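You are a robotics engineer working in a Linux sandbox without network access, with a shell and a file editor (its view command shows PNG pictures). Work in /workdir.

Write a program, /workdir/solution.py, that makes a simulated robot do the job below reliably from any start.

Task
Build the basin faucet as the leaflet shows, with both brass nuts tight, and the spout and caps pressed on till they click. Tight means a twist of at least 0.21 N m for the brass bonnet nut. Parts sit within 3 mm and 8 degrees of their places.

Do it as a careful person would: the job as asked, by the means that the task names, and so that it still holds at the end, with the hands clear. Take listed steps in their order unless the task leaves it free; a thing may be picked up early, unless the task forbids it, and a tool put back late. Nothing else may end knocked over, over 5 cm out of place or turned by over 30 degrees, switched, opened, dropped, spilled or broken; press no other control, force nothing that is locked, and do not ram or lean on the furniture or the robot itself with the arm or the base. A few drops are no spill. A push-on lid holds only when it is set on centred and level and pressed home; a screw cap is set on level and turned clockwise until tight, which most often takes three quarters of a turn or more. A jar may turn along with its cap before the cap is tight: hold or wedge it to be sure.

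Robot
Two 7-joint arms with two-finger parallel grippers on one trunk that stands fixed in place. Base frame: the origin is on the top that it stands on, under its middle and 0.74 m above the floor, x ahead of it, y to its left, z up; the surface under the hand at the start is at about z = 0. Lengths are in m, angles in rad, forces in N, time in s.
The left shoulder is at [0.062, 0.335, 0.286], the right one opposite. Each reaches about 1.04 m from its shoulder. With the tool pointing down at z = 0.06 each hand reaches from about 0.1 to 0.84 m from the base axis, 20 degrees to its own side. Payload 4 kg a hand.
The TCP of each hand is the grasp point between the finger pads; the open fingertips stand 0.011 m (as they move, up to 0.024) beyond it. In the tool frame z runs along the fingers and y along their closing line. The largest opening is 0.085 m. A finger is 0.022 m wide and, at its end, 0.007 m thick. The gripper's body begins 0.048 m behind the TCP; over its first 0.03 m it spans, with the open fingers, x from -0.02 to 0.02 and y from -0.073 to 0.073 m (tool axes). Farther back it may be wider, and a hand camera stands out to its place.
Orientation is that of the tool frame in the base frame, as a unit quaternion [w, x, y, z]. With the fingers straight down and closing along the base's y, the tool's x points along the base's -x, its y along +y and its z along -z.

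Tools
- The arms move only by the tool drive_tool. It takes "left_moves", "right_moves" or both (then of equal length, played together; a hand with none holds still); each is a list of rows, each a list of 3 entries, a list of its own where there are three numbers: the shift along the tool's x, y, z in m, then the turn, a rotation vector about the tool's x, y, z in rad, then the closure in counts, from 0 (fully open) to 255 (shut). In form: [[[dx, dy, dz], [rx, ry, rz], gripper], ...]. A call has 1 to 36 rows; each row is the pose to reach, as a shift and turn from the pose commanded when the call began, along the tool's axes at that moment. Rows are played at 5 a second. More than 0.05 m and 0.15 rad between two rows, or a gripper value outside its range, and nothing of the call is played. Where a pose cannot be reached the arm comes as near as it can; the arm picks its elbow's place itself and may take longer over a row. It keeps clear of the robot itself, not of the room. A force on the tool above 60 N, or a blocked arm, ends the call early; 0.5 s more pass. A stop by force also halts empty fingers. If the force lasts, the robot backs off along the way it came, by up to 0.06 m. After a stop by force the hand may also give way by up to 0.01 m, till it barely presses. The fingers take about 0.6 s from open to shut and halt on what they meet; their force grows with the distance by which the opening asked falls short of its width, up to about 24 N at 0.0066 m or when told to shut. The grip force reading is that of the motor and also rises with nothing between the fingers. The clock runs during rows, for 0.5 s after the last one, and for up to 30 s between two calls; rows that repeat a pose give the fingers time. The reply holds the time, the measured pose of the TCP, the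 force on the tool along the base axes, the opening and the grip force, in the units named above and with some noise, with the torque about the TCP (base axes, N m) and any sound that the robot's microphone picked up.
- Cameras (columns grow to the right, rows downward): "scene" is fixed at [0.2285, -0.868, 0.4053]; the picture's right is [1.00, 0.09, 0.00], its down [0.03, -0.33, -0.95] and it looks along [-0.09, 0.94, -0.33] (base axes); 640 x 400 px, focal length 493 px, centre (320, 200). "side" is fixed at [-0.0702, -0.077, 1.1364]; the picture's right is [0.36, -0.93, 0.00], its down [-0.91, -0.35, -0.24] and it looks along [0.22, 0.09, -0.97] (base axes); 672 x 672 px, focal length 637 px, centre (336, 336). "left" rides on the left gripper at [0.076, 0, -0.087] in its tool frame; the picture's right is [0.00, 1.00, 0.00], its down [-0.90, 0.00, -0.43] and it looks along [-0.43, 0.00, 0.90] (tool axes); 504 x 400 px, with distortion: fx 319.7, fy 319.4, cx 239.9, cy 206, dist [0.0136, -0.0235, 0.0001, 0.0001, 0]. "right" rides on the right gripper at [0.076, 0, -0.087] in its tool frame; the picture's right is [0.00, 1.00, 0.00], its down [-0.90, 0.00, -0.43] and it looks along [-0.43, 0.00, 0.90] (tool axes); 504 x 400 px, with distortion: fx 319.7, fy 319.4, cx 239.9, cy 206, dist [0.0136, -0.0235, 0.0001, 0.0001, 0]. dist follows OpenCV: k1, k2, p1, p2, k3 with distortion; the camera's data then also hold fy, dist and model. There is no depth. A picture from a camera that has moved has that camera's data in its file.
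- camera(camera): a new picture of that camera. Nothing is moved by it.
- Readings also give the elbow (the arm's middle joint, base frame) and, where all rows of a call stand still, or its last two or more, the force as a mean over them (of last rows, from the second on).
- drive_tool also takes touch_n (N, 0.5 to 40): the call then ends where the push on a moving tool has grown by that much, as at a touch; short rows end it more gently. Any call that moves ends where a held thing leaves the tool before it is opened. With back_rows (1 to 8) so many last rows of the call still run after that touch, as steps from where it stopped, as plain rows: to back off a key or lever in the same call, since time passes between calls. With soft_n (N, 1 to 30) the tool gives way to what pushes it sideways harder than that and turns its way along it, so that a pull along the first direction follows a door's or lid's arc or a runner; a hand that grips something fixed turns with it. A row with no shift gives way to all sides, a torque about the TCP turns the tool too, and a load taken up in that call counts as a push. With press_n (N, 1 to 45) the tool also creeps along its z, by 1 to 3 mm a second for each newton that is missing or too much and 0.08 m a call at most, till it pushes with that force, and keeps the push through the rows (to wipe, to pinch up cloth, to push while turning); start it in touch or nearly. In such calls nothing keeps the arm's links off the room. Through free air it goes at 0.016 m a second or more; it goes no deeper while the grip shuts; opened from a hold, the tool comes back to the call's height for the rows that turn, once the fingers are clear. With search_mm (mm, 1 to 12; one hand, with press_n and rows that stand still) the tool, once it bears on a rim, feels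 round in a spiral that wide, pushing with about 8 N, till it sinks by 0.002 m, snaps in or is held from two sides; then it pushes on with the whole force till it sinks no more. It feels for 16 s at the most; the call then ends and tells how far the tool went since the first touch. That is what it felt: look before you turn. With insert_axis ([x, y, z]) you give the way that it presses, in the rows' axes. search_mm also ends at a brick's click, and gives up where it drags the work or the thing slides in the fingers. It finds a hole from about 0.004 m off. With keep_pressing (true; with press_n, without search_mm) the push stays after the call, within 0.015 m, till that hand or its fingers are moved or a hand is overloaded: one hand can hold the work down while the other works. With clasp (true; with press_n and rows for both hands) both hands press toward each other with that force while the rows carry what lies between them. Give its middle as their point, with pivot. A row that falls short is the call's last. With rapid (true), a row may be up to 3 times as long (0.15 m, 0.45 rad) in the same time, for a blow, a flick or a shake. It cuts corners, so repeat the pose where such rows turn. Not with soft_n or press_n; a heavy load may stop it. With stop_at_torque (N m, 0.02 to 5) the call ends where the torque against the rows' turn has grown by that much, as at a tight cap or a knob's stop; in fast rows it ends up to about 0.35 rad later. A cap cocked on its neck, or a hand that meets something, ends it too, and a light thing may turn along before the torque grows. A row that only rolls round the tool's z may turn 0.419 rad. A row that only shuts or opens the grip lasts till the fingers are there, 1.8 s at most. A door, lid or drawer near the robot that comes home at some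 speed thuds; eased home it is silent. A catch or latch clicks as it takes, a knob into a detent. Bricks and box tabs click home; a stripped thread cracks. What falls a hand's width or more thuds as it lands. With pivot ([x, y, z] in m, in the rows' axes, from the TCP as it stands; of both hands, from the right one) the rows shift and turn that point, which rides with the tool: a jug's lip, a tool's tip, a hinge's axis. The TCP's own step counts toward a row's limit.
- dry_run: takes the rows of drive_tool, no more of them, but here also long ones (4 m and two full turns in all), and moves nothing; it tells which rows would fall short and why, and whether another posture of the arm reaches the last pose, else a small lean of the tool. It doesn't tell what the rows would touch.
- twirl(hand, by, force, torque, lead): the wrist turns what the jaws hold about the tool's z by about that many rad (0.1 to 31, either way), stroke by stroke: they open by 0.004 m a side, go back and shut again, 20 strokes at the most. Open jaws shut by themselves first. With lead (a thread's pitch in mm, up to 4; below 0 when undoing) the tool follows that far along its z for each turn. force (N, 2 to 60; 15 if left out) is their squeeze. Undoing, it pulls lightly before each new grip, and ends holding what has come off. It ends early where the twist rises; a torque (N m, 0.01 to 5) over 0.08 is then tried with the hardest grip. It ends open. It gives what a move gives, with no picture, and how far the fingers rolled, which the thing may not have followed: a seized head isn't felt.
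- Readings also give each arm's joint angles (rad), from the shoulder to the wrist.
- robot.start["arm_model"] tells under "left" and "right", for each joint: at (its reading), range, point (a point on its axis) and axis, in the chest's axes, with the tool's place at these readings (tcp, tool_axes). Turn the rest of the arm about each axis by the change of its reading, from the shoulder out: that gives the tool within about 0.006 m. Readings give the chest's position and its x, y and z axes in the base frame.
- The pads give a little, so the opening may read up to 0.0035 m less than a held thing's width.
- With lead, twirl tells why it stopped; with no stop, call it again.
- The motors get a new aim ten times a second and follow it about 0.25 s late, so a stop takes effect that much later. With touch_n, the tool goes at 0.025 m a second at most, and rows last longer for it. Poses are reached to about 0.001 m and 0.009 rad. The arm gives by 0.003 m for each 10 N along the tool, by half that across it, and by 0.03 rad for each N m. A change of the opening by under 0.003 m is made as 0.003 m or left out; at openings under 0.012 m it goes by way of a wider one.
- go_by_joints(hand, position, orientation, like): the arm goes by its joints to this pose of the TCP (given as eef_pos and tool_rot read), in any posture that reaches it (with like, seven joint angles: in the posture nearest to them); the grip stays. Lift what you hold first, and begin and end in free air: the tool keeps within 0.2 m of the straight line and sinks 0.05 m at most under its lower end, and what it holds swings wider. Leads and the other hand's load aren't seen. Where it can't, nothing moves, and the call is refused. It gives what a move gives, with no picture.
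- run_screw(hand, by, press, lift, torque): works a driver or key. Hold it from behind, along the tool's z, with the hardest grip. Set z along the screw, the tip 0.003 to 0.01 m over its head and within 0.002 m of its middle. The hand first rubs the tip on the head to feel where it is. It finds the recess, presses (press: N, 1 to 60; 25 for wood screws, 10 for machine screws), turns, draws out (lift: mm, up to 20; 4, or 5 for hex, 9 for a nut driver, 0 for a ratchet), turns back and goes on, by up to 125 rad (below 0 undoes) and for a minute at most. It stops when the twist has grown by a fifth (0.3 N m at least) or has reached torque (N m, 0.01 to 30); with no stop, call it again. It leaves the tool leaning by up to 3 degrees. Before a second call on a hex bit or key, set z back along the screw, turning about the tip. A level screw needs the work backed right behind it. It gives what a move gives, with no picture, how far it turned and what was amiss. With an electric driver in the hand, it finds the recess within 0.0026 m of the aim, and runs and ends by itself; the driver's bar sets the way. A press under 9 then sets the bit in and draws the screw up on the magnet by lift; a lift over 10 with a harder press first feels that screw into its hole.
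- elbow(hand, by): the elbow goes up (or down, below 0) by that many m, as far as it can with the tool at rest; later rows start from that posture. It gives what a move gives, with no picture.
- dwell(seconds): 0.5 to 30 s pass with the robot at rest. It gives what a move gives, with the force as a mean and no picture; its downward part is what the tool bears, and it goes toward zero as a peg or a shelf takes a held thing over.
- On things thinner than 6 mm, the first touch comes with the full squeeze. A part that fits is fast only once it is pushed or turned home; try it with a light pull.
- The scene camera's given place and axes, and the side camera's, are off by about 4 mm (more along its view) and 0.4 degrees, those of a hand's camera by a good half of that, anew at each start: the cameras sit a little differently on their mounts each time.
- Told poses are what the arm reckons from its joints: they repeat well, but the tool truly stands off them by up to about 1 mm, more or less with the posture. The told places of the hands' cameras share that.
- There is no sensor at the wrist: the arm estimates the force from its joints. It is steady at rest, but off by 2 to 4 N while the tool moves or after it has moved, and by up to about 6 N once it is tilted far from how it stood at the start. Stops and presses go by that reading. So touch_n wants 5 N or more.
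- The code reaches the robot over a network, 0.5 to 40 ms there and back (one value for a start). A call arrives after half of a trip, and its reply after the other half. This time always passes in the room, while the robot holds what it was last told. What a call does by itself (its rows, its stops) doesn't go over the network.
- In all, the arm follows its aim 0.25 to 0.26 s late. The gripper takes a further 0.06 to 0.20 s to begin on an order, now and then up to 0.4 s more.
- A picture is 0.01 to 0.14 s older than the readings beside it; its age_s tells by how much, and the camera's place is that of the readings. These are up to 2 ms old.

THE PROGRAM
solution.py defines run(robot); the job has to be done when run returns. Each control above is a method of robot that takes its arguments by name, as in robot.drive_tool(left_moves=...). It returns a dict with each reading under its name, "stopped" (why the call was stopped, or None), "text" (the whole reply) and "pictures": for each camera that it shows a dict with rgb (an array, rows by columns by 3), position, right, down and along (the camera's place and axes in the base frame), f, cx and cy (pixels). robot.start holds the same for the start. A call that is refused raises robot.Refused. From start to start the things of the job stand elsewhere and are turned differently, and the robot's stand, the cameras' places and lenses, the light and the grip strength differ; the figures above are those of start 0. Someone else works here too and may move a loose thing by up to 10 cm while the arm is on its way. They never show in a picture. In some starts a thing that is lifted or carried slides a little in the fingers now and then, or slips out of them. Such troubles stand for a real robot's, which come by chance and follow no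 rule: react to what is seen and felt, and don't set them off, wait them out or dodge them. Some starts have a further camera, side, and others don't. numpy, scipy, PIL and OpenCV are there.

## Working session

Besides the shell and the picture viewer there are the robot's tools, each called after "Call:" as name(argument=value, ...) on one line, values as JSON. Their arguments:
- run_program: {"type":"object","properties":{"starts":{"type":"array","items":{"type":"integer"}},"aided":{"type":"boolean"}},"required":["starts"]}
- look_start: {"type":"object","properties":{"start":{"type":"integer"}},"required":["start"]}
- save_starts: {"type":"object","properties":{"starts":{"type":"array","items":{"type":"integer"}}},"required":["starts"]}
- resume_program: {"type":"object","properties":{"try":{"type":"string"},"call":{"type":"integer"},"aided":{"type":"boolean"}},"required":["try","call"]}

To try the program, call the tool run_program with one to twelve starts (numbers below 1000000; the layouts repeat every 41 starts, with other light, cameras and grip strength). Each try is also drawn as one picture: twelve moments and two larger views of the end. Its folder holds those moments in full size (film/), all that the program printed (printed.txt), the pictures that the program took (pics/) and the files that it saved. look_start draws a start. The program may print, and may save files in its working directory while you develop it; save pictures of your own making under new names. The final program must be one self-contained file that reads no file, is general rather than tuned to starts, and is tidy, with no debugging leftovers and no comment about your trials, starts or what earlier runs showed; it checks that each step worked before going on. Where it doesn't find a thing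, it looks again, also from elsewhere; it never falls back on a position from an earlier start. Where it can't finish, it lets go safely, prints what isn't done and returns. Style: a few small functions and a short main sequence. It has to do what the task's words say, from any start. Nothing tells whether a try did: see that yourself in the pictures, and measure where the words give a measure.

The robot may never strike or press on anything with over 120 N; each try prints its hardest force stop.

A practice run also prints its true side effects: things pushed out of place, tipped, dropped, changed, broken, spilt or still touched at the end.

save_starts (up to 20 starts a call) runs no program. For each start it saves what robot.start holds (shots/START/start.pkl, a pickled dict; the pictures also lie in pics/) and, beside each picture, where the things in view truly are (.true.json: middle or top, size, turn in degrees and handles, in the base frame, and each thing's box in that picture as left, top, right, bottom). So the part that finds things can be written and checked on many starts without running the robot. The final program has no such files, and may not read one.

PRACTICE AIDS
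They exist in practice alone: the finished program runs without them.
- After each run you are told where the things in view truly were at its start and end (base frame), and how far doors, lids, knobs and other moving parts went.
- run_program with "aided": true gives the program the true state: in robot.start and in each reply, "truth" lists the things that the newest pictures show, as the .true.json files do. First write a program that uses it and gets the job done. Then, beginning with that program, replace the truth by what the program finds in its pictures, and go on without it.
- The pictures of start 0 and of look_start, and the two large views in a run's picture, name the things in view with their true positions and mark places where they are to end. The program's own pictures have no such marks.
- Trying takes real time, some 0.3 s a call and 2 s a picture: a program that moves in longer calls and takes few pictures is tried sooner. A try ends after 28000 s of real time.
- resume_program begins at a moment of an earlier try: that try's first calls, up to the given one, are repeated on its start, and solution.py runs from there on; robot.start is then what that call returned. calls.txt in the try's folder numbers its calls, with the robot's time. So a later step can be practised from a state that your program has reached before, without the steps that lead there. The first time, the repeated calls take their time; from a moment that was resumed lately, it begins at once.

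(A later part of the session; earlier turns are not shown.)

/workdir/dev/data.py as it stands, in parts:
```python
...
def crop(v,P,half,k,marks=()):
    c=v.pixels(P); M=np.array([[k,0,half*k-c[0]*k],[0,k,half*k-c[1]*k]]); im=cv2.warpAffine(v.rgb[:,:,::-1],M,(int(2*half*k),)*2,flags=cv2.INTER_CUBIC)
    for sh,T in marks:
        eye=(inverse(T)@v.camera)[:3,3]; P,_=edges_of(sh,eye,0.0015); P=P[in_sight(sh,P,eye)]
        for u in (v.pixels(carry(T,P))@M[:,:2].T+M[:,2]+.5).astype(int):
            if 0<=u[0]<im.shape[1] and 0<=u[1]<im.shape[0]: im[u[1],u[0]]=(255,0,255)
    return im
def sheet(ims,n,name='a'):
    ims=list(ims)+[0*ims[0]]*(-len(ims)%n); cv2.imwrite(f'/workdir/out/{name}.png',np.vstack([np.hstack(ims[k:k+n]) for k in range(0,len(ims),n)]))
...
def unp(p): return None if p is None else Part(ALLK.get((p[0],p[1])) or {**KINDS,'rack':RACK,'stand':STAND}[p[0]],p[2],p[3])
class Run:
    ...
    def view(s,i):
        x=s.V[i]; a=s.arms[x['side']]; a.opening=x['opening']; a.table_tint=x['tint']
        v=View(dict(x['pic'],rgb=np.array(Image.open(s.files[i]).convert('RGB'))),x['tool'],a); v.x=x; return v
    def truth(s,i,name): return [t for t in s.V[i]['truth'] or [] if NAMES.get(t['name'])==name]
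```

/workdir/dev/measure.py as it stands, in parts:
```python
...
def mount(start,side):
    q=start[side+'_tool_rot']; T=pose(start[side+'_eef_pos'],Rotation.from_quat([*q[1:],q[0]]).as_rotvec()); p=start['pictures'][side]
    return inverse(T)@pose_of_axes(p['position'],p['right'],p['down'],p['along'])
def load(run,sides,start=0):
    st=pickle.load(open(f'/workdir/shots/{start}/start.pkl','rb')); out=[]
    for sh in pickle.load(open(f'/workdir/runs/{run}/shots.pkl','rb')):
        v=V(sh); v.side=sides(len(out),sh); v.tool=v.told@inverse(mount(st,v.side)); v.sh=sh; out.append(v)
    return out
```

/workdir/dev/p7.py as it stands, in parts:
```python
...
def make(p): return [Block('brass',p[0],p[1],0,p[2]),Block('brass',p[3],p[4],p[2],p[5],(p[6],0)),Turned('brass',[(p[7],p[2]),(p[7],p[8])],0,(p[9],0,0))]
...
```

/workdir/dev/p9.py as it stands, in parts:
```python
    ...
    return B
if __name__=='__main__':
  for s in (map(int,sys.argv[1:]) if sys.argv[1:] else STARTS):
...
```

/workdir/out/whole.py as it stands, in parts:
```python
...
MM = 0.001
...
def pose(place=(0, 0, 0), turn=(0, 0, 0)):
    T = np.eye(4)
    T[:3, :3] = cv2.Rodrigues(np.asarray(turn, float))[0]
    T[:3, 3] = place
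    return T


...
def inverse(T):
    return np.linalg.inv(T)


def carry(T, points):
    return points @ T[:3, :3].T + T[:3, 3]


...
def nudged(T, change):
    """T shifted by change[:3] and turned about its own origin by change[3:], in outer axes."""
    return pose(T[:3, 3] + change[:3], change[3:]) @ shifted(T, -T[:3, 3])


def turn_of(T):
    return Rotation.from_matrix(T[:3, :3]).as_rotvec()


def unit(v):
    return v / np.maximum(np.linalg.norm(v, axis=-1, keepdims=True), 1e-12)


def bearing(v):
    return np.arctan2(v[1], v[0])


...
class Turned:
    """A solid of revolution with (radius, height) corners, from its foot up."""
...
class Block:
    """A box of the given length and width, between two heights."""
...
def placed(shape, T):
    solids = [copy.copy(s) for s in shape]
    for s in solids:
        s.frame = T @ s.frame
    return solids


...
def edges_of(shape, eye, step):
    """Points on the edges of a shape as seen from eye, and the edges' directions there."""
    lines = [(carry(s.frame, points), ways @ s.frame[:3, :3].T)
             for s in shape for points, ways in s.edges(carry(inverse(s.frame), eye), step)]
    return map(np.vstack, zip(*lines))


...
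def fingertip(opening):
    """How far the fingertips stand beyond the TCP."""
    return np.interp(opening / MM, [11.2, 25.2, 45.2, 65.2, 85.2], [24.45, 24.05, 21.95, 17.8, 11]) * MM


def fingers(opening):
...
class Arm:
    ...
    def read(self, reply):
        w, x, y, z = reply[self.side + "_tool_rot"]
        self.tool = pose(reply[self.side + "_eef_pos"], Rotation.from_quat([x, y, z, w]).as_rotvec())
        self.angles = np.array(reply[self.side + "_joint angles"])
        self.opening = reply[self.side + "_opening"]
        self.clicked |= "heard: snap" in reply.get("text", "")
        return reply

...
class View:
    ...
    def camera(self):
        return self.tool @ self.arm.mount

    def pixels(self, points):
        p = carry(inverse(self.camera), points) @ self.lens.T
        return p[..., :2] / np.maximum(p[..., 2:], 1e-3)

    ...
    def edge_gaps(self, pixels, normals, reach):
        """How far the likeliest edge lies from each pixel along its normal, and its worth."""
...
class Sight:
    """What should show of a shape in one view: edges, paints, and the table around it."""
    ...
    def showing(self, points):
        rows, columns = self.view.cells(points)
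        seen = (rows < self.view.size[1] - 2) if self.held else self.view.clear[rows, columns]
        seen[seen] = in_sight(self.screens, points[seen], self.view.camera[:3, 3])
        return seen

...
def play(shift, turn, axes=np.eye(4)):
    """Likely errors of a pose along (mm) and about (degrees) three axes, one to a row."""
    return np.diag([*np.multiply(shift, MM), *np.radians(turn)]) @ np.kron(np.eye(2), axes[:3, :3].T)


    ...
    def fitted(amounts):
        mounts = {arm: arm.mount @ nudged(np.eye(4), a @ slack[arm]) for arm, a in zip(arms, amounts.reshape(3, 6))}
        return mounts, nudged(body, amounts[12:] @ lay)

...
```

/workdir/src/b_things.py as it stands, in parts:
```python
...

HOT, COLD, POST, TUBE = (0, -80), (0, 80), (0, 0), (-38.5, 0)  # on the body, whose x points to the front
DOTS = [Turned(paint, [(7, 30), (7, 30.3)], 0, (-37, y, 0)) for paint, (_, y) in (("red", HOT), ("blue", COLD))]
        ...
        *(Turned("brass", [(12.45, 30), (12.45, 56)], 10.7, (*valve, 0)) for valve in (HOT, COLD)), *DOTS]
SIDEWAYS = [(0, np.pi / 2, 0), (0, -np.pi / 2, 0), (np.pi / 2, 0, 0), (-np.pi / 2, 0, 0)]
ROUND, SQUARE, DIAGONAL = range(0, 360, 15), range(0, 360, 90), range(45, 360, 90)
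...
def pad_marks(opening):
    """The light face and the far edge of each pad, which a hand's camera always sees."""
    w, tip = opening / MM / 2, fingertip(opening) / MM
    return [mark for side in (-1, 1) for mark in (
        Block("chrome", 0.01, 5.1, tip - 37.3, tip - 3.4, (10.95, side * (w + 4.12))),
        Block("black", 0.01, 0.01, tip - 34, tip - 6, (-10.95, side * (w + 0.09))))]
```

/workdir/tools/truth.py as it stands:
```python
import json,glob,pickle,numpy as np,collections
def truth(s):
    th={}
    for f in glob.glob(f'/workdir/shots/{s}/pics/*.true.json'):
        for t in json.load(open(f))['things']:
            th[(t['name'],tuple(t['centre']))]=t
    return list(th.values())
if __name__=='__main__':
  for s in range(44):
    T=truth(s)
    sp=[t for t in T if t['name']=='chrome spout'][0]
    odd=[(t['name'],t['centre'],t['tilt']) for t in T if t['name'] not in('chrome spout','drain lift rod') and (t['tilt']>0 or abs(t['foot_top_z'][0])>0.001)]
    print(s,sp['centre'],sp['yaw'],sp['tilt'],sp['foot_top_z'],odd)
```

```bash
cd /workdir/dev && cat > q2.py <<'E'
from data import *
L=pickle.load(open('../runs/018_start0/x.pkl','rb')); C=L[0][1].copy(); prev=L[0][2]; print('go',(prev-C)[:3,3]*1e3)
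np.set_printoptions(precision=2)
rows={}
for tag,d,t1,t2,q in L[1:]:
    C=C@pose(d); rows.setdefault(tag,[]).append(np.r_[C[:3,:3]@d,(t2-prev)[:3,3],(t2-C)[:3,3],(t2-t1)[:3,3],np.degrees(turn_of(t2@inverse(C)))/1e3]*1e3); prev=t2
for tag,r in rows.items():
    r=np.array(r); print(tag,'step err',(r[:,3:6]-r[:,:3]).std(0),'abs err',r[:,6:9].mean(0),r[:,6:9].std(0),'settle',r[:,9:12].std(0),'rot',r[:,12:].std(0))
for k in ((.3,1,0),(.05,1,0),(1,1,0)): print(np.array(rows[k])[:12,:9])
E
python q2.py
```

```text
go [0.1 0.5 0.2]
(0.3, 1, 0) step err [0.43 0.2  0.22] abs err [-0.17  0.12 -0.13] [0.32 0.19 0.34] settle [0.04 0.04 0.08] rot [0. 0. 0.]
(1, 1, 0) step err [0.37 0.35 0.43] abs err [ 0.02  0.22 -0.01] [0.25 0.27 0.27] settle [0.13 0.11 0.11] rot [0. 0. 0.]
(0.3, 4, 0) step err [0.32 0.23 0.44] abs err [-0.18  0.06  0.03] [0.26 0.26 0.28] settle [0.03 0.03 0.05] rot [0. 0. 0.]
(5, 1, 0) step err [0.34 0.35 0.39] abs err [-0.18 -0.01 -0.16] [0.21 0.3  0.24] settle [0.12 0.13 0.27] rot [0. 0. 0.]
(0.05, 1, 0) step err [0.08 0.06 0.05] abs err [-0.21  0.28 -0.6 ] [0.09 0.06 0.08] settle [0.07 0.   0.  ] rot [0. 0. 0.]
(1, 1, 1) step err [0.4  0.34 0.29] abs err [-0.01  0.08 -0.66] [0.28 0.2  0.25] settle [0.12 0.27 0.17] rot [0. 0. 0.]
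[[ 0.04  0.04 -0.19  0.   -0.1  -0.1   0.06  0.36  0.29]
 [ 0.03  0.16 -0.11  0.    0.    0.    0.03  0.2   0.4 ]
 [ 0.39 -0.28  0.21  0.    0.    0.   -0.36  0.48  0.19]
 [-0.38  0.19 -0.01  0.    0.    0.    0.02  0.3   0.2 ]
 [-0.7   0.07  0.37 -1.2  -0.1   0.   -0.48  0.13 -0.17]
 [-0.22  0.16  0.09  0.    0.    0.   -0.26 -0.03 -0.27]
 [ 0.12 -0.31  0.04  0.    0.    0.   -0.39  0.28 -0.31]
 [ 0.41  0.2  -0.11  0.    0.    0.   -0.8   0.08 -0.2 ]
 [ 0.27 -0.03  0.22  1.2   0.1  -0.1   0.13  0.21 -0.52]
 [-0.28  0.14 -0.07  0.    0.    0.    0.41  0.07 -0.46]
 [-0.3   0.06  0.05 -1.1  -0.1  -0.2  -0.39 -0.09 -0.7 ]
 [ 0.16 -0.06 -0.11  0.    0.    0.   -0.55 -0.03 -0.6 ]]
[[ 0.05  0.    0.01  0.    0.    0.   -0.17  0.35 -0.54]
 [ 0.08  0.06  0.03  0.    0.    0.   -0.25  0.29 -0.57]
 [-0.02 -0.03  0.03  0.1   0.    0.   -0.13  0.32 -0.6 ]
 [-0.03  0.08 -0.04  0.    0.    0.   -0.1   0.24 -0.56]
 [ 0.04  0.02 -0.01  0.    0.    0.   -0.14  0.21 -0.55]
 [-0.06  0.02 -0.07  0.    0.    0.   -0.08  0.19 -0.49]
 [ 0.01 -0.12  0.04 -0.1   0.    0.   -0.18  0.3  -0.52]
 [ 0.03  0.01 -0.03  0.1   0.    0.   -0.11  0.29 -0.5 ]
 [-0.    0.03  0.04 -0.1   0.    0.   -0.21  0.27 -0.54]
 [ 0.15  0.    0.1   0.1   0.    0.   -0.26  0.26 -0.64]
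 [-0.03 -0.03  0.03 -0.1   0.    0.   -0.33  0.3  -0.67]
 [ 0.07 -0.05  0.01  0.1   0.    0.   -0.3   0.35 -0.67]]
[[ 1.8  -1.32 -0.36  1.5  -1.3  -0.4  -0.31  0.34  0.02]
 [-1.21  0.   -0.66 -0.8  -0.2  -0.8   0.09  0.14 -0.13]
 [-1.29 -0.4  -0.43 -1.5  -0.3  -0.2  -0.12  0.23  0.1 ]
 [ 0.7   1.18  0.66  1.    1.3  -0.2   0.19  0.35 -0.76]
 [-0.44  1.17 -1.74 -0.9   0.7  -0.9  -0.28 -0.12  0.08]
 [-0.5  -0.33  0.26  0.    0.    0.    0.22  0.21 -0.18]
 [ 1.58 -1.32 -0.63  1.3  -1.3  -0.1  -0.06  0.23  0.35]
 [-2.2  -0.05 -0.68 -2.   -0.1  -1.1   0.14  0.18 -0.06]
 [ 1.    0.62 -1.82  0.9   0.4  -1.7   0.04 -0.04  0.06]
 [-1.32  0.66 -0.94 -1.1   1.   -1.    0.26  0.3  -0.  ]
 [ 0.05 -2.   -0.19  0.2  -1.9  -0.3   0.41  0.4  -0.12]
 [-0.63  0.38  1.09 -1.   -0.2   1.    0.04 -0.17 -0.21]]
```

```bash
cd /workdir/runs && awk '/=== 2 /{p=1} /=== 5 /{exit} p' 017_start72/log.txt | grep -v "\[0. 0. 0.\]  ->" | sed 's/stopped in row \([0-9]*\) (\w* hand)/r\1/; s/the force on the tool changed.*/touch/; s/ cpu.*//' | cut -c1-170 | grep -v "body_in\|line_up" | awk '/feel_load/{n++; if(n%4!=1) next} {print}' | grep -v "drive . 1 \[.*\]  ->" | head -90
```

```text
 144  186.1 fit =========== 2 red cartridge (0, -80)
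 144  186.1  take 
 144  186.1   choose_way= left slant 0 goal [307.4 139.   38.1]
 145  190.1   . go_by r    -> [ 497.7 -262.5  923.8] F [ 2.9 -0.3 -1.5] o 30.7 miss 0.7 dq 0.04
 147  194.1   . go_by l    -> [517.  385.5 150.2] F [0.6 0.4 0.1] o 19.7 miss 0.3 dq 0.02
 152  198.0    sighted red cartridge [516.7 385.5   0. ] 0.47
 152  198.0   review= v28 [516.7 385.5   0. ] true-est [-1.7  1.5  0. ] yaw 52.0/-6 tilt 0/0
 152  198.0   grasp 
 153  199.2    . drive l 2 [-0.3  0.  54.7]  -> [516.9 385.3  96.2] F [-1.3  0.9  0.4] o 22.9 
 154  201.3    . drive l 8 [-0.2 -0.3 35.7] {'touch_n': 8} -> [516.3 385.3  60.3] F [-0.6 -0.5  0.3] o 22.9 
 158  204.2    feel_load= v29 [ 0.   0.  59.9] [0.3 0.2] true-est [-5.5  2.3 -0.1] yaw 85.0/-6 tilt 0/0
 159  205.9   . drive l 5 [  0.2   0.1 -40. ]  -> [516.1 385.4 100.8] F [ 0.3  0.4 -3.4] o 8.1 
 159  205.9  set_on 
 160  209.2   . go_by l    -> [306.9 139.4 152.3] F [ 0.   0.3 -0.5] o 8.1 miss 0.4 dq 0.04
 161  210.2   . drive l 2 [ 0.2  0.  30.3]  -> [307.5 139.5 121.6] F [-0.6 -0.2 -0.6] o 8.1 
 172  217.1    feel_load= v33 [ 0.8  0.3 60. ] [-0.4  0. ] true-est [-6.2  1.6  0.2] yaw 91.0/0 tilt 0/0
 174  219.7   . drive l 9 [ 0.1  0.1 24.8] {'touch_n': 6} -> [307.3 139.6 113.4] F [ 0.4  1.6 -0.4] o 8.1  STOP: r6: touch
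 175  231.2   . drive l 1 [0. 0. 0.] {'search_mm': 3, 'press_n': 9} -> [307.9 139.3  97.3] F [0.2 1.3 0.7] o 8.1  STOP: r1: it sank and bears again, or is held from two s
 176  231.9   . drive l 1 [-0.  -0.  -0.6] {'touch_n': 6} -> [308.  139.1  97.4] F [-0.6  1.6  0.3] o 8.1 
 176  231.9  let_go 
 179  235.3   . drive l 4 [  0.   0. -30.]  -> [308.6 138.4 128.5] F [-0.4  0.9 -2. ] o 20.0 
 180  236.5   . drive l 3 [  0.  -0. -60.]  -> [309.9 138.1 188.1] F [-1.7 -1.  -0.8] o 20.0 
 182  237.6  check= v34 true-est [-2.4  1.  -0.1] yaw 90.0/0 tilt 0/0
 182  237.6 fit =========== 3 blue cartridge (0, 80)
 182  237.6  take 
 182  237.6   choose_way= left slant 0 goal [307.5 -21.   38.1]
 183  240.6   . go_by l    -> [324.7 369.9 150.5] F [ 1.5 -1.6  1.4] o 20.0 miss 0.5 dq 0.03
 188  244.0    sighted blue cartridge [323.9 369.2   0. ] 0.42
 188  244.0   review= v35 [323.9 369.2   0. ] true-est [-1.9  0.8  0. ] yaw 28.0/10 tilt 0/0
 188  244.0   grasp 
 189  245.3    . drive l 2 [ 0.4  0.2 55. ]  -> [323.8 368.8  95.5] F [ 0.3 -1.5  0.9] o 20.0 
 190  247.4    . drive l 8 [ 0.3 -0.2 35.1] {'touch_n': 8} -> [323.9 369.6  60.4] F [ 0.2 -0.2  1.1] o 20.0 
 195  252.2   . drive l 5 [  0.2   0.1 -40. ]  -> [324.2 369.9 100.9] F [-0.5 -0.9 -0.2] o 8.1 
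 195  252.2  set_on 
 196  255.9   . go_by l    -> [308.1 -20.6 152.7] F [ 2.2 -0.1  0.6] o 8.1 miss 0.6 dq 0.01
 197  256.8   . drive l 2 [-0.3 -0.1 30.4]  -> [307.3 -21.  121.5] F [-0.5  0.4  0.3] o 8.1 
 205  261.8    feel_load= v39 [-0.4 -0.2 60.6] [-0.1  0.3] true-est [-3.9  1.6 -1.2] yaw -2.0/0 tilt 1/0
 210  266.4   . drive l 9 [ 0.2 -0.3 24.6] {'touch_n': 6} -> [307.6 -21.4 116.6] F [-1.9  1.4 -0.5] o 8.1  STOP: r5: touch
 211  284.7   . drive l 1 [0. 0. 0.] {'search_mm': 3, 'press_n': 9} -> [306.2 -20.4 102.9] F [2.2 5.3 6.8] o 8.1 
 212  286.0   . drive l 2 [ 0.  -0.1  3.6] {'touch_n': 6} -> [306.  -20.1 103. ] F [-0.6  0.9  0.3] o 8.1  STOP: r2: touch
 213  287.5   . drive l 5 [ -0.1   0.4 -20.3]  -> [305.8 -20.2 123.1] F [-0.2 -0.2 -1.8] o 8.1 
 221  292.5    feel_load= v43 [-0.1 -0.5 61.1] [-0.7  0.7] true-est [-3.2  1.3  0.6] yaw -2.0/-0 tilt 2/0
 226  296.8   . drive l 8 [ 0.3 -0.3 23.9] {'touch_n': 6} -> [308.5 -21.1 116.3] F [-1.4  0.   1.4] o 8.1  STOP: r4: touch
 227  303.3   . drive l 1 [0. 0. 0.] {'search_mm': 3, 'press_n': 9} -> [305.  -20.1 102.9] F [ 1.  -0.5  1. ] o 8.1  STOP: r1: it sank and bears again, or is held from tw
 228  304.5   . drive l 2 [-0.  -0.   3.5] {'touch_n': 6} -> [305.1 -20.1 102.9] F [ 0.5 -0.6  0.8] o 8.1  STOP: r2: touch
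 229  306.0   . drive l 5 [  0.1   0.1 -20.5]  -> [304.7 -19.6 123.7] F [-1.3 -0.7 -1.3] o 8.1 
 237  311.0    feel_load= v47 [-0.  -0.2 61. ] [-1.   0.4] true-est [-2.9  0.9  0.9] yaw -2.0/-0 tilt 2/0
 242  315.6   . drive l 8 [ 0.5 -0.1 23.4] {'touch_n': 6} -> [307.5 -20.6 114.3] F [-0.7  1.8  0. ] o 8.1  STOP: r5: touch
 243  318.1   . drive l 1 [0. 0. 0.] {'search_mm': 3, 'press_n': 9} -> [307.9 -20.5 102.4] F [-1.3  2.9  1.1] o 8.1  STOP: r1: it sank and bears again, or is held from tw
 244  319.4   . drive l 2 [ 0.1 -0.   3. ] {'touch_n': 6} -> [307.8 -20.5 102.4] F [-1.1  2.5  1.3] o 8.1  STOP: r2: touch
 245  320.9   . drive l 5 [ -0.7   0.1 -20.9]  -> [307.8 -20.6 123.5] F [ 0.6  2.1 -1.8] o 8.1 
 253  325.9    feel_load= v51 [-0.  -0.3 61.3] [-1.4  0.5] true-est [-2.5  1.4  1.8] yaw -2.0/-0 tilt 0/0
 258  330.5   . drive l 9 [ 0.6 -0.2 24.5] {'touch_n': 6} -> [308.6 -20.8 114.8] F [-2.   1.7  1.1] o 8.1  STOP: r6: touch
 259  333.2   . drive l 1 [0. 0. 0.] {'search_mm': 3, 'press_n': 9} -> [307.9 -20.2 102.2] F [-0.9  1.3  2.4] o 8.1  STOP: r1: it sank and bears again, or is held from tw
 260  333.9   . drive l 1 [ 0.1 -0.   2.3] {'touch_n': 6} -> [307.9 -20.2 102.2] F [-1.3  2.1  6.4] o 8.1 
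 261  335.5   . drive l 5 [ -0.6   0.2 -21.7]  -> [307.8 -20.4 121.7] F [-2.1  0.1 -1.9] o 8.1 
 261  335.5   TROUBLE in set_on the blue cartridge doesn't go on
 261  335.5  TROUBLE in fit the blue cartridge doesn't go on
 261  335.5 make_safe 
 262  337.2  . drive l 6 [ -1.3   0.6 -50. ]  -> [307.7 -21.  172.4] F [ 0.7  0.9 -2.1] o 8.1 
 262  337.2  set_down 
 263  339.2   . go_by l    -> [ 442.4 -100.2   86.6] F [-1.5 -0.3  0.2] o 8.1 miss 0.9 dq 0.00
 267  342.2   . drive l 3 [ 1.3  0.4 14.2]  -> [441.5 -99.9  71.9] F [-0.5  0.5  0.3] o 8.1 
 268  343.9   . drive l 6 [ 0.4 -0.2 11.4] {'touch_n': 5} -> [441.9 -99.7  60.2] F [-0.4 -1.   1.4] o 8.1 
 268  343.9   let_go 
 271  347.1    . drive l 4 [  0.   0. -30.]  -> [ 442.8 -100.2   90.5] F [-0.1  1.1 -0.2] o 20.0 
 272  348.2    . drive l 3 [ -0.   0. -60.]  -> [443.8 -99.  150.1] F [ 0.3  0.5 -0.8] o 20.0 
 272  348.2  let_go 
 275  351.4   . drive l 4 [  0.   0. -30.]  -> [444.9 -98.8 180.9] F [ 0.   0.8 -1.6] o 31.9 
 276  352.3   . drive l 2 [ -0.   0. -60.]  -> [446.7 -98.4 240.8] F [-0.3 -1.  -1.2] o 31.9 
 276  352.3 fit =========== 3 blue cartridge (0, 80)
 276  352.3  take 
 276  352.3   choose_way= left slant 0 goal [307.5 -21.   38.1]
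 277  354.1   . go_by l    -> [440.1 -99.9 150.1] F [-1.  -0.6  0.8] o 31.9 miss 0.4 dq 0.02
 282  357.7    sighted blue cartridge [ 440.9 -101.2    0. ] 0.51
 282  357.7   review= v54 [ 440.9 -101.2    0. ] true-est [-1.9  1.2  0. ] yaw -2.0/-2 tilt 0/0
 282  357.7   grasp 
 283  358.9    . drive l 2 [ 0.6  1.4 54.9]  -> [ 441.  -101.5   95.5] F [-1.1  1.3  1.1] o 22.0 
 284  361.2    . drive l 8 [ 0.1 -0.5 35. ] {'touch_n': 8} -> [ 440.1 -101.6   61.3] F [-0.7  0.1  0.9] o 22.0 
 289  365.8   . drive l 4 [ -0.   -0.2 -40. ]  -> [ 440.2 -100.9  101. ] F [-0.4  1.1 -1.4] o 8.1 
 289  365.8  set_on 
 290  367.8   . go_by l    -> [307.6 -21.2 153. ] F [0.5 0.6 0.1] o 8.1 miss 0.5 dq 0.01
 293  369.6    feel_load= v56 [ 0.4 -0.3 60.7] [-0.1  0.2] true-est [-3.1  1.2 -0.4] yaw 0.0/-0 tilt 1/0
 304  378.8   . drive l 9 [ 0.4 -0.2 24.6] {'touch_n': 6} -> [306.7 -20.5 103. ] F [-0.9  2.1  1.6] o 8.1  STOP: r9: touch
 305  380.0   . drive l 30 [ 1.2  0.5 -0. ] {'stop_at_torque': 0.1, 'press_n': 6} -> [306.6 -20.6 102.9] F [-1.2  1.2  0.4] o 8.1  STOP: r4: the torque grew by the amount
 306  380.9   . drive l 30 [ 1.2  0.2 -0. ] {'stop_at_torque': 0.1, 'press_n': 6} -> [306.6 -20.6 102.9] F [-0.4  0.3  0.6] o 8.1  STOP: r2: the torque grew by the amount
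 307  391.0   . drive l 1 [0. 0. 0.] {'search_mm': 3, 'press_n': 9} -> [307.7 -18.3 102.2] F [ 0.3 -3.1 -1.4] o 8.1  STOP: r1: it sank and bears again, or is held from tw
 308  392.2   . drive l 2 [ 0.  -0.1  3.7] {'touch_n': 6} -> [307.5 -18.5 102.1] F [-0.5 -2.3 -1.2] o 8.1  STOP: r2: touch
 309  393.7   . drive l 5 [ -0.2   0.5 -20.4]  -> [307.4 -17.1 122.8] F [-0.5  0.4 -1.8] o 8.1 
 311  394.8    feel_load= v60 [ 0.5 -0.6 60. ] [-0.7  0.7] true-est [-3.6  1.4  0.5] yaw -9.0/-9 tilt 3/1
```

```bash
cd /workdir/dev && cat > q3.py <<'E'
from data import *
ims=[]
for name,i in (('017_start0',20),('017_start72',27),('017_start44',20),('017_start57',27)):
    R=Run(name); v=R.view(i); ims.append(cv2.resize(v.rgb[:330,:,::-1],None,fx=1.9,fy=1.9,interpolation=cv2.INTER_CUBIC))
sheet(ims,2)
E
python q3.py
```

```text
(no output)
```

View /workdir/out/a.png

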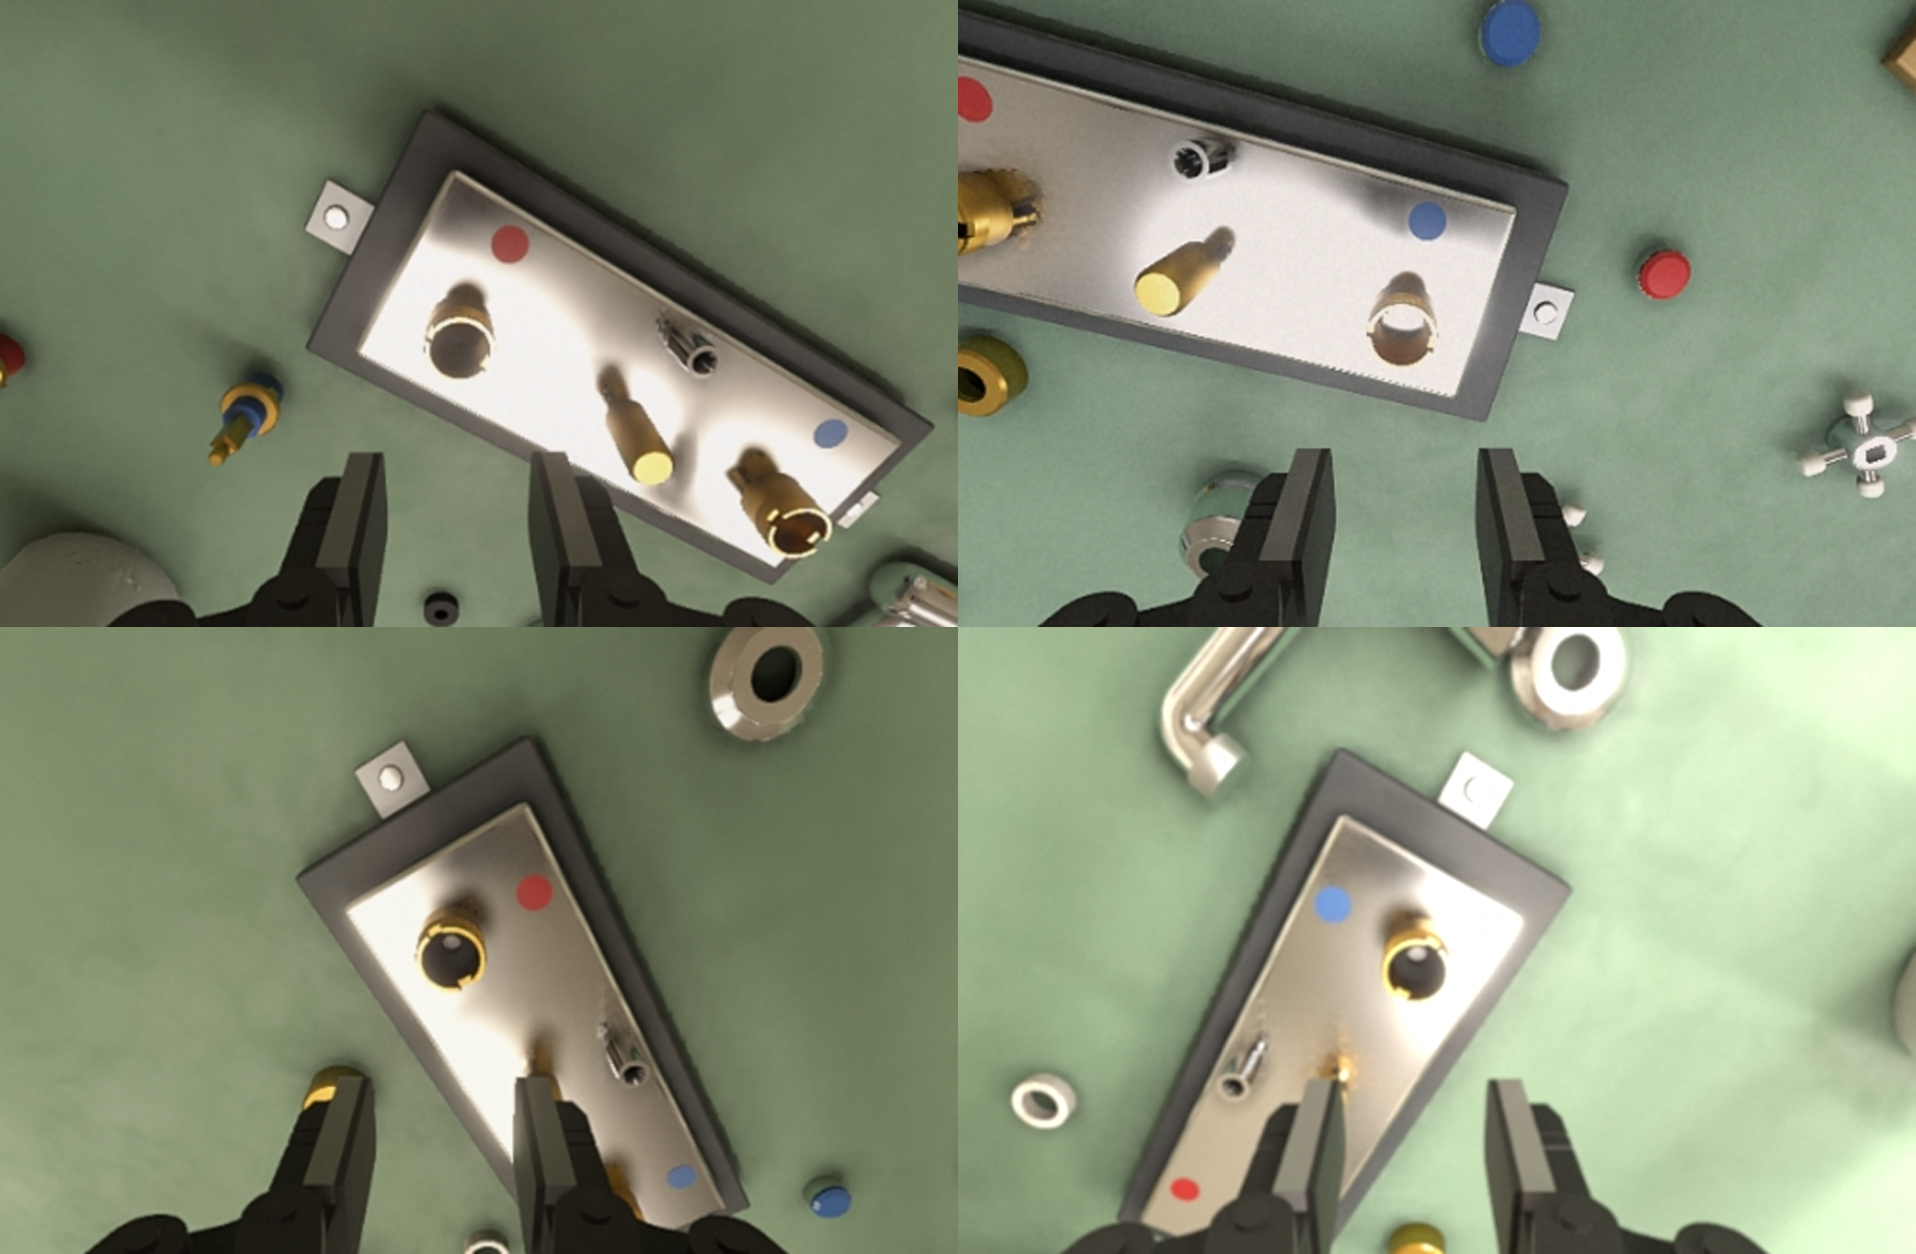

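```bash
cd /workdir/dev && cat > ba.py <<'E'
from data import *
import scipy.sparse as sp, scipy.sparse.linalg as spl
def true_body(R):
    b=R.body; yaw=np.round(bearing(b[:3,0])/(np.pi/2))*np.pi/2
    p=np.array([.51,.045]) if abs(np.sin(yaw))>.5 else np.array([.305,np.round(b[1,3]/.01)*.01])
    return pose((*p,0),yaw*Z)
def body_of(d):
    return [Block("black", d['bl'], d['bw'], 0, d['bt'], (d['bx'], 0)), Block("chrome", d['pl'], d['pw'], d['bt'], d['pt'], (d['px'], 0)),
        *(Block("chrome", d['tl'], d['tw'], 0, d['tt'], (d['tx'], s*(d['bw']+d['tw'])/2)) for s in(-1,1)),
        Turned("brass", [(d['por'], 30), (d['por'], d['pot'])]),
        Turned("chrome", [(d['tur'], 30), (d['tur'], d['tut'])], d['tui'], (d['tux'],0, 0)),
        *(Turned("brass", [(d['vr'], 30), (d['vr'], d['vt'])], d['vi'], (0,s*d['vy'], 0)) for s in (-1,1)),
        *(Turned(paint, [(d['dr'], d['dz']-.01), (d['dr'], d['dz'])], 0, (d['dx'], s*d['dy'], 0)) for paint, s in (("red", -1), ("blue", 1)))]
def pads_of(d,opening):
    w, tip = opening / MM / 2, fingertip(opening) / MM
    return [mark for side in (-1, 1) for mark in (
        Block("chrome", 0.01, d['fw'], tip - d['f0'], tip - d['f1'], (d['fx'], side * (w + d['fy']))),
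        Block("black", 0.01, 0.01, tip - 34, tip - 6, (-d['gx'], side * (w + d['gy']))))]
D0=dict(bl=106.4,bw=259.5,bt=17.5,bx=-8.4,pl=80.2,pw=222.3,pt=30,px=-8.8,tl=24,tw=22,tt=2,tx=-8.4,por=8.3,pot=68.5,tur=5.5,tut=52.7,tui=3.65,tux=-38.5,vr=12.45,vt=56,vi=10.7,vy=80,dr=7,dz=30.3,dx=-37,dy=80,
        fw=5.1,f0=37.3,f1=3.4,fx=10.95,fy=4.12,gx=10.95,gy=.09)
SG={k:1.5 for k in D0}; SG.update(vy=.01,pt=.2,dz=.3,fx=.3,gx=.3,tl=3,tw=3)
PK=('fw','f0','f1','fx','fy','gx','gy')
if __name__=='__main__':
    items=[]; mounts={}
    for name in sys.argv[1:]:
        R=Run(name); tb=true_body(R); print(name,tb[:3,3]); last=None; n=0
        for i,x in enumerate(R.V):
            tag=(x['step'],x['stack'][-1])
            if x['step']>9 or (x['stack'][-1]=='survey' and i>13) or (tag==last and i>13): continue
            last=tag; v=R.view(i); scr=[s for p in R.fitted[:x['step']] for s in p.solids]
            if x['load']: scr+=placed(unp(x['load']).kind.shape,v.tool@x['load'][2])
            if x['stack'][-1]=='check': scr+=unp(x['part']).solids
            v.paints=v.paints[:1,:1]; v.edges=None
            items.append([v,(name,x['side']),tb,scr,np.zeros(6),inverse(tb)@R.body,x]); mounts.setdefault((name,x['side']),[v.arm,v.arm.mount.copy(),v.arm.told_mount,np.zeros(6)])
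    keys=list(D0); d=dict(D0); MK=list(mounts); nd=len(keys); N=nd+6*len(MK)+6*len(items); print(len(items),'views')
    MS=play((2.5,)*3,(.35,)*3); TS=play((.45,)*3,(.04,)*3)
    def obs(v,make,T,scr,held,ks):
        eye=v.camera[:3,3]; S=Sight.__new__(Sight); S.view=v; S.held=held; sh=placed(make(d),T)
        S.screens=[*sh,*scr,*(placed(fingers(v.opening),v.tool) if held else [])]; step=.0012 if held else .002
        P,W=edges_of(sh,eye,step); seen=S.showing(P); P0=P[seen]
        if len(P0)<5: return None
        px=v.pixels(P0); nr=unit(v.pixels(P0+1e-4*W[seen])-px)@[[0,1],[-1,0]]; J={}
        for k in ks:
            for e in(1e-3,-1e-3):
                Q=next(edges_of(placed(make({**d,k:d[k]+e}),T),eye,step))
                if len(Q)==len(P): J[keys.index(k)]=((v.pixels(Q[seen])-px)*nr).sum(1)/e*SG[k]; break
        return P0,px,nr,J
    for it,reach in enumerate((5,4,3,3,2,2,1.5,1.5)):
        H=np.eye(N); g=-np.r_[[(d[k]-D0[k])/SG[k] for k in keys],np.concatenate([(lambda c:np.r_[c[:3,3]/.0025,turn_of(c)/np.radians(.35)])(inverse(mounts[m][2])@mounts[m][0].mount) for m in MK]),np.concatenate([i[4] for i in items])]; res=[[],[]]
        for j,(v,m,tb,scr,a,off,x) in enumerate(items):
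            v.tool=nudged(x['tool'],a@TS); mi=nd+6*MK.index(m); ti=nd+6*len(MK)+6*j; cam=v.camera
            for held,o in enumerate((obs(v,body_of,tb@off if it==0 else tb,scr,False,[k for k in keys if k not in PK]),obs(v,lambda d:pads_of(d,v.opening),v.tool,scr,True,PK))):
                if o is None: continue
                P0,px,nr,J=o; gaps,w=v.edge_gaps(px,nr,reach); w=w/(1+(gaps/(.35*reach))**2)**2*(.3 if held else 1); res[held].append(gaps[w>.1])
                if it==0 and not held: gaps=gaps+((px-v.pixels(carry(tb@inverse(tb@off),P0)))*nr).sum(1)
                for k in range(6):
                    c2=cam@nudged(np.eye(4),MS[k]*.01); J[mi+k]=((v.pixels(carry(cam@inverse(c2),P0))-px)*nr).sum(1)*100
                    if not held: c2=nudged(v.tool,TS[k]*.01)@v.arm.mount; J[ti+k]=((v.pixels(carry(cam@inverse(c2),P0))-px)*nr).sum(1)*100
                ix=np.array(list(J)); A=np.array(list(J.values())); H[np.ix_(ix,ix)]+=A*w@A.T; g[ix]+=A*w@gaps
        s=np.linalg.solve(H,g)
        for i,k in enumerate(keys): d[k]+=s[i]*SG[k]
        for i,m in enumerate(MK): mounts[m][0].mount=mounts[m][0].mount@nudged(np.eye(4),s[nd+6*i:nd+6*i+6]@MS)
        for j,i in enumerate(items): i[4]+=s[nd+6*len(MK)+6*j:][:6]
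        print(it,[round(np.concatenate(r).std(),3) for r in res],flush=True)
    print({k:round(float(v),2) for k,v in d.items()}); np.set_printoptions(precision=2)
    for m in MK:
        a,m0,told,_=mounts[m]; c=inverse(m0)@a.mount; c2=inverse(told)@a.mount; E=np.array([i[4]@TS for i in items if i[1]==m])
        print(m,'vs survey',c[:3,3]*1e3,np.degrees(turn_of(c)),'vs told',c2[:3,3]*1e3,np.degrees(turn_of(c2)),'tool err',E[:,:3].mean(0)*1e3,E[:,:3].std(0)*1e3,np.degrees(E[:,3:].std(0)))
    pickle.dump((d,{m:mounts[m][0].mount for m in MK}),open('../out/ba.pkl','wb'))
E
time python ba.py 017_start0 017_start57 017_start44 017_start72
```

```text
017_start0 [0.305 0.16  0.   ]
017_start57 [ 0.305 -0.14   0.   ]
017_start44 [0.51  0.045 0.   ]
017_start72 [0.305 0.06  0.   ]
192 views
0 [np.float64(1.144), np.float64(0.503)]
1 [np.float64(0.853), np.float64(0.431)]
2 [np.float64(0.645), np.float64(0.358)]
3 [np.float64(0.614), np.float64(0.392)]
4 [np.float64(0.437), np.float64(0.286)]
5 [np.float64(0.427), np.float64(0.278)]
6 [np.float64(0.341), np.float64(0.218)]
7 [np.float64(0.339), np.float64(0.213)]
{'bl': 106.32, 'bw': 258.92, 'bt': 17.98, 'bx': -8.56, 'pl': 80.37, 'pw': 221.4, 'pt': 29.46, 'px': -9.42, 'tl': 22.59, 'tw': 21.82, 'tt': 2.91, 'tx': -7.74, 'por': 8.29, 'pot': 68.21, 'tur': 4.86, 'tut': 52.29, 'tui': 4.16, 'tux': -39.38, 'vr': 12.57, 'vt': 56.41, 'vi': 10.5, 'vy': 80.0, 'dr': 6.94, 'dz': 30.63, 'dx': -36.96, 'dy': 79.91, 'fw': 5.07, 'f0': 37.56, 'f1': 3.87, 'fx': 10.87, 'fy': 3.97, 'gx': 11.08, 'gy': -0.02}
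('017_start0', 'left') vs survey [-0.6   0.06  0.15] [-0.16  0.32  0.04] vs told [-2.8  -2.65 -0.99] [-0.27  0.46  0.22] tool err [-0.07 -0.18  0.01] [0.09 0.21 0.11] [0.01 0.   0.01]
('017_start0', 'right') vs survey [-0.51 -0.09  0.21] [-0.23  0.25 -0.03] vs told [-1.41 -0.13  0.91] [-0.22  0.22  0.21] tool err [ 0.02 -0.49  0.06] [0.26 0.44 0.24] [0.01 0.01 0.01]
('017_start57', 'left') vs survey [ 0.08 -0.13  0.23] [-0.28 -0.05 -0.02] vs told [0.8  0.27 1.68] [ 0.1  -0.16  0.11] tool err [-0.18  0.13 -0.05] [0.46 0.18 0.17] [0.   0.01 0.01]
('017_start57', 'right') vs survey [0.31 0.05 0.15] [-0.14 -0.16 -0.01] vs told [ 0.52 -0.15 -1.77] [ 0.18 -0.16 -0.01] tool err [-0.21  0.32  0.13] [0.2  0.37 0.23] [0.01 0.01 0.01]
('017_start44', 'left') vs survey [-0.3   0.49 -0.02] [0.11 0.16 0.01] vs told [ 0.82  0.11 -2.41] [ 0.08  0.46 -0.16] tool err [-0.11 -0.54 -0.09] [0.29 0.6  0.18] [0.01 0.01 0.01]
('017_start44', 'right') vs survey [-0.3   0.36  0.12] [ 0.03  0.15 -0.01] vs told [-0.75  0.76 -0.67] [-0.12  0.15  0.14] tool err [ 0.15 -0.04 -0.06] [0.24 0.21 0.24] [0.01 0.01 0.01]
('017_start72', 'left') vs survey [ 0.37 -0.13  0.23] [-0.28 -0.18  0.04] vs told [ 1.36 -0.51  3.46] [-0.25 -0.21 -0.18] tool err [-0.33  0.35 -0.09] [0.5  0.43 0.19] [0.01 0.01 0.01]
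('017_start72', 'right') vs survey [ 0.14 -0.08  0.21] [-0.26 -0.05  0.04] vs told [1.84 0.49 0.3 ] [-0.15  0.11 -0.03] tool err [-0.47  0.15  0.03] [0.34 0.33 0.24] [0.01 0.01 0.01]
real	2m23.028s
user	3m32.189s
sys	0m1.817s
```

```bash
cd /workdir && python - <<'E'
def sub(p,a,b):
    s=open(p).read(); assert a in s,(p,a); open(p,'w').write(s.replace(a,b))
p='src/b_things.py'; s=open(p).read()
a=s.index('DOTS = '); b=s.index('SIDEWAYS = ')
s=s[:a]+'''DOTS = [Turned(paint, [(6.95, 30.5), (6.95, 30.6)], 0, (-37, y, 0)) for paint, (_, y) in (("red", HOT), ("blue", COLD))]
BODY = [Block("black", 106.3, 258.9, 0, 18, (-8.55, 0)), Block("chrome", 80.4, 221.4, 18, 29.5, (-9.4, 0)),
        *(Block("chrome", 22.6, 21.8, 0, 2.9, (-7.8, y)) for y in (-140.4, 140.4)),
        Turned("brass", [(8.3, 30), (8.3, 68.2)]), Turned("chrome", [(5.2, 30), (5.2, 52.3)], 3.8, (*TUBE, 0)),
        *(Turned("brass", [(12.55, 30), (12.55, 56.3)], 10.55, (*valve, 0)) for valve in (HOT, COLD)), *DOTS]
'''+s[b:]
s=s.replace('(-38.5, 0)  #','(-39.2, 0)  #')
s=s.replace('''Block("chrome", 0.01, 5.1, tip - 37.3, tip - 3.4, (10.95, side * (w + 4.12))),
        Block("black", 0.01, 0.01, tip - 34, tip - 6, (-10.95, side * (w + 0.09))))]''','''Block("chrome", 0.01, 5.07, tip - 37.56, tip - 3.87, (10.87, side * (w + 3.97))),
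        Block("black", 0.01, 0.01, tip - 34, tip - 6, (-11.08, side * w)))]''')
open(p,'w').write(s)
E
cd dev; cat >> data.py <<'E'
def ba_run(name):
    R=Run(name); M=pickle.load(open('/workdir/out/ba.pkl','rb'))[1]
    for k,a in R.arms.items(): a.mount=M.get((name,k),a.mount)
    return R
def tpose(t): return pose([*t['centre'][:2],t['foot_top_z'][0]],(0,0,np.radians(t['yaw'])))
E
cat > q4.py <<'E'
from data import *
ims=[]
for name in ('017_start0','017_start72','017_start44','017_start57'):
    R=ba_run(name)
    for i,x in enumerate(R.V):
        if 'part' in x and x['stack'][-1]=='take' and 'cartridge' in x['part'][0]:
            p=unp(x['part']); v=R.view(i); t=min(R.truth(i,p.kind.name),key=lambda t:np.linalg.norm(t['centre']-p.pose[:3,3])); T=tpose(t)
            if len(ims)<24: ims+=[crop(v,carry(T,.035*Z),40,4),crop(v,carry(T,.035*Z),40,4,[(p.kind.shape,T)])]
sheet(ims,6)
E
python q4.py
```

```text
(no output)
```

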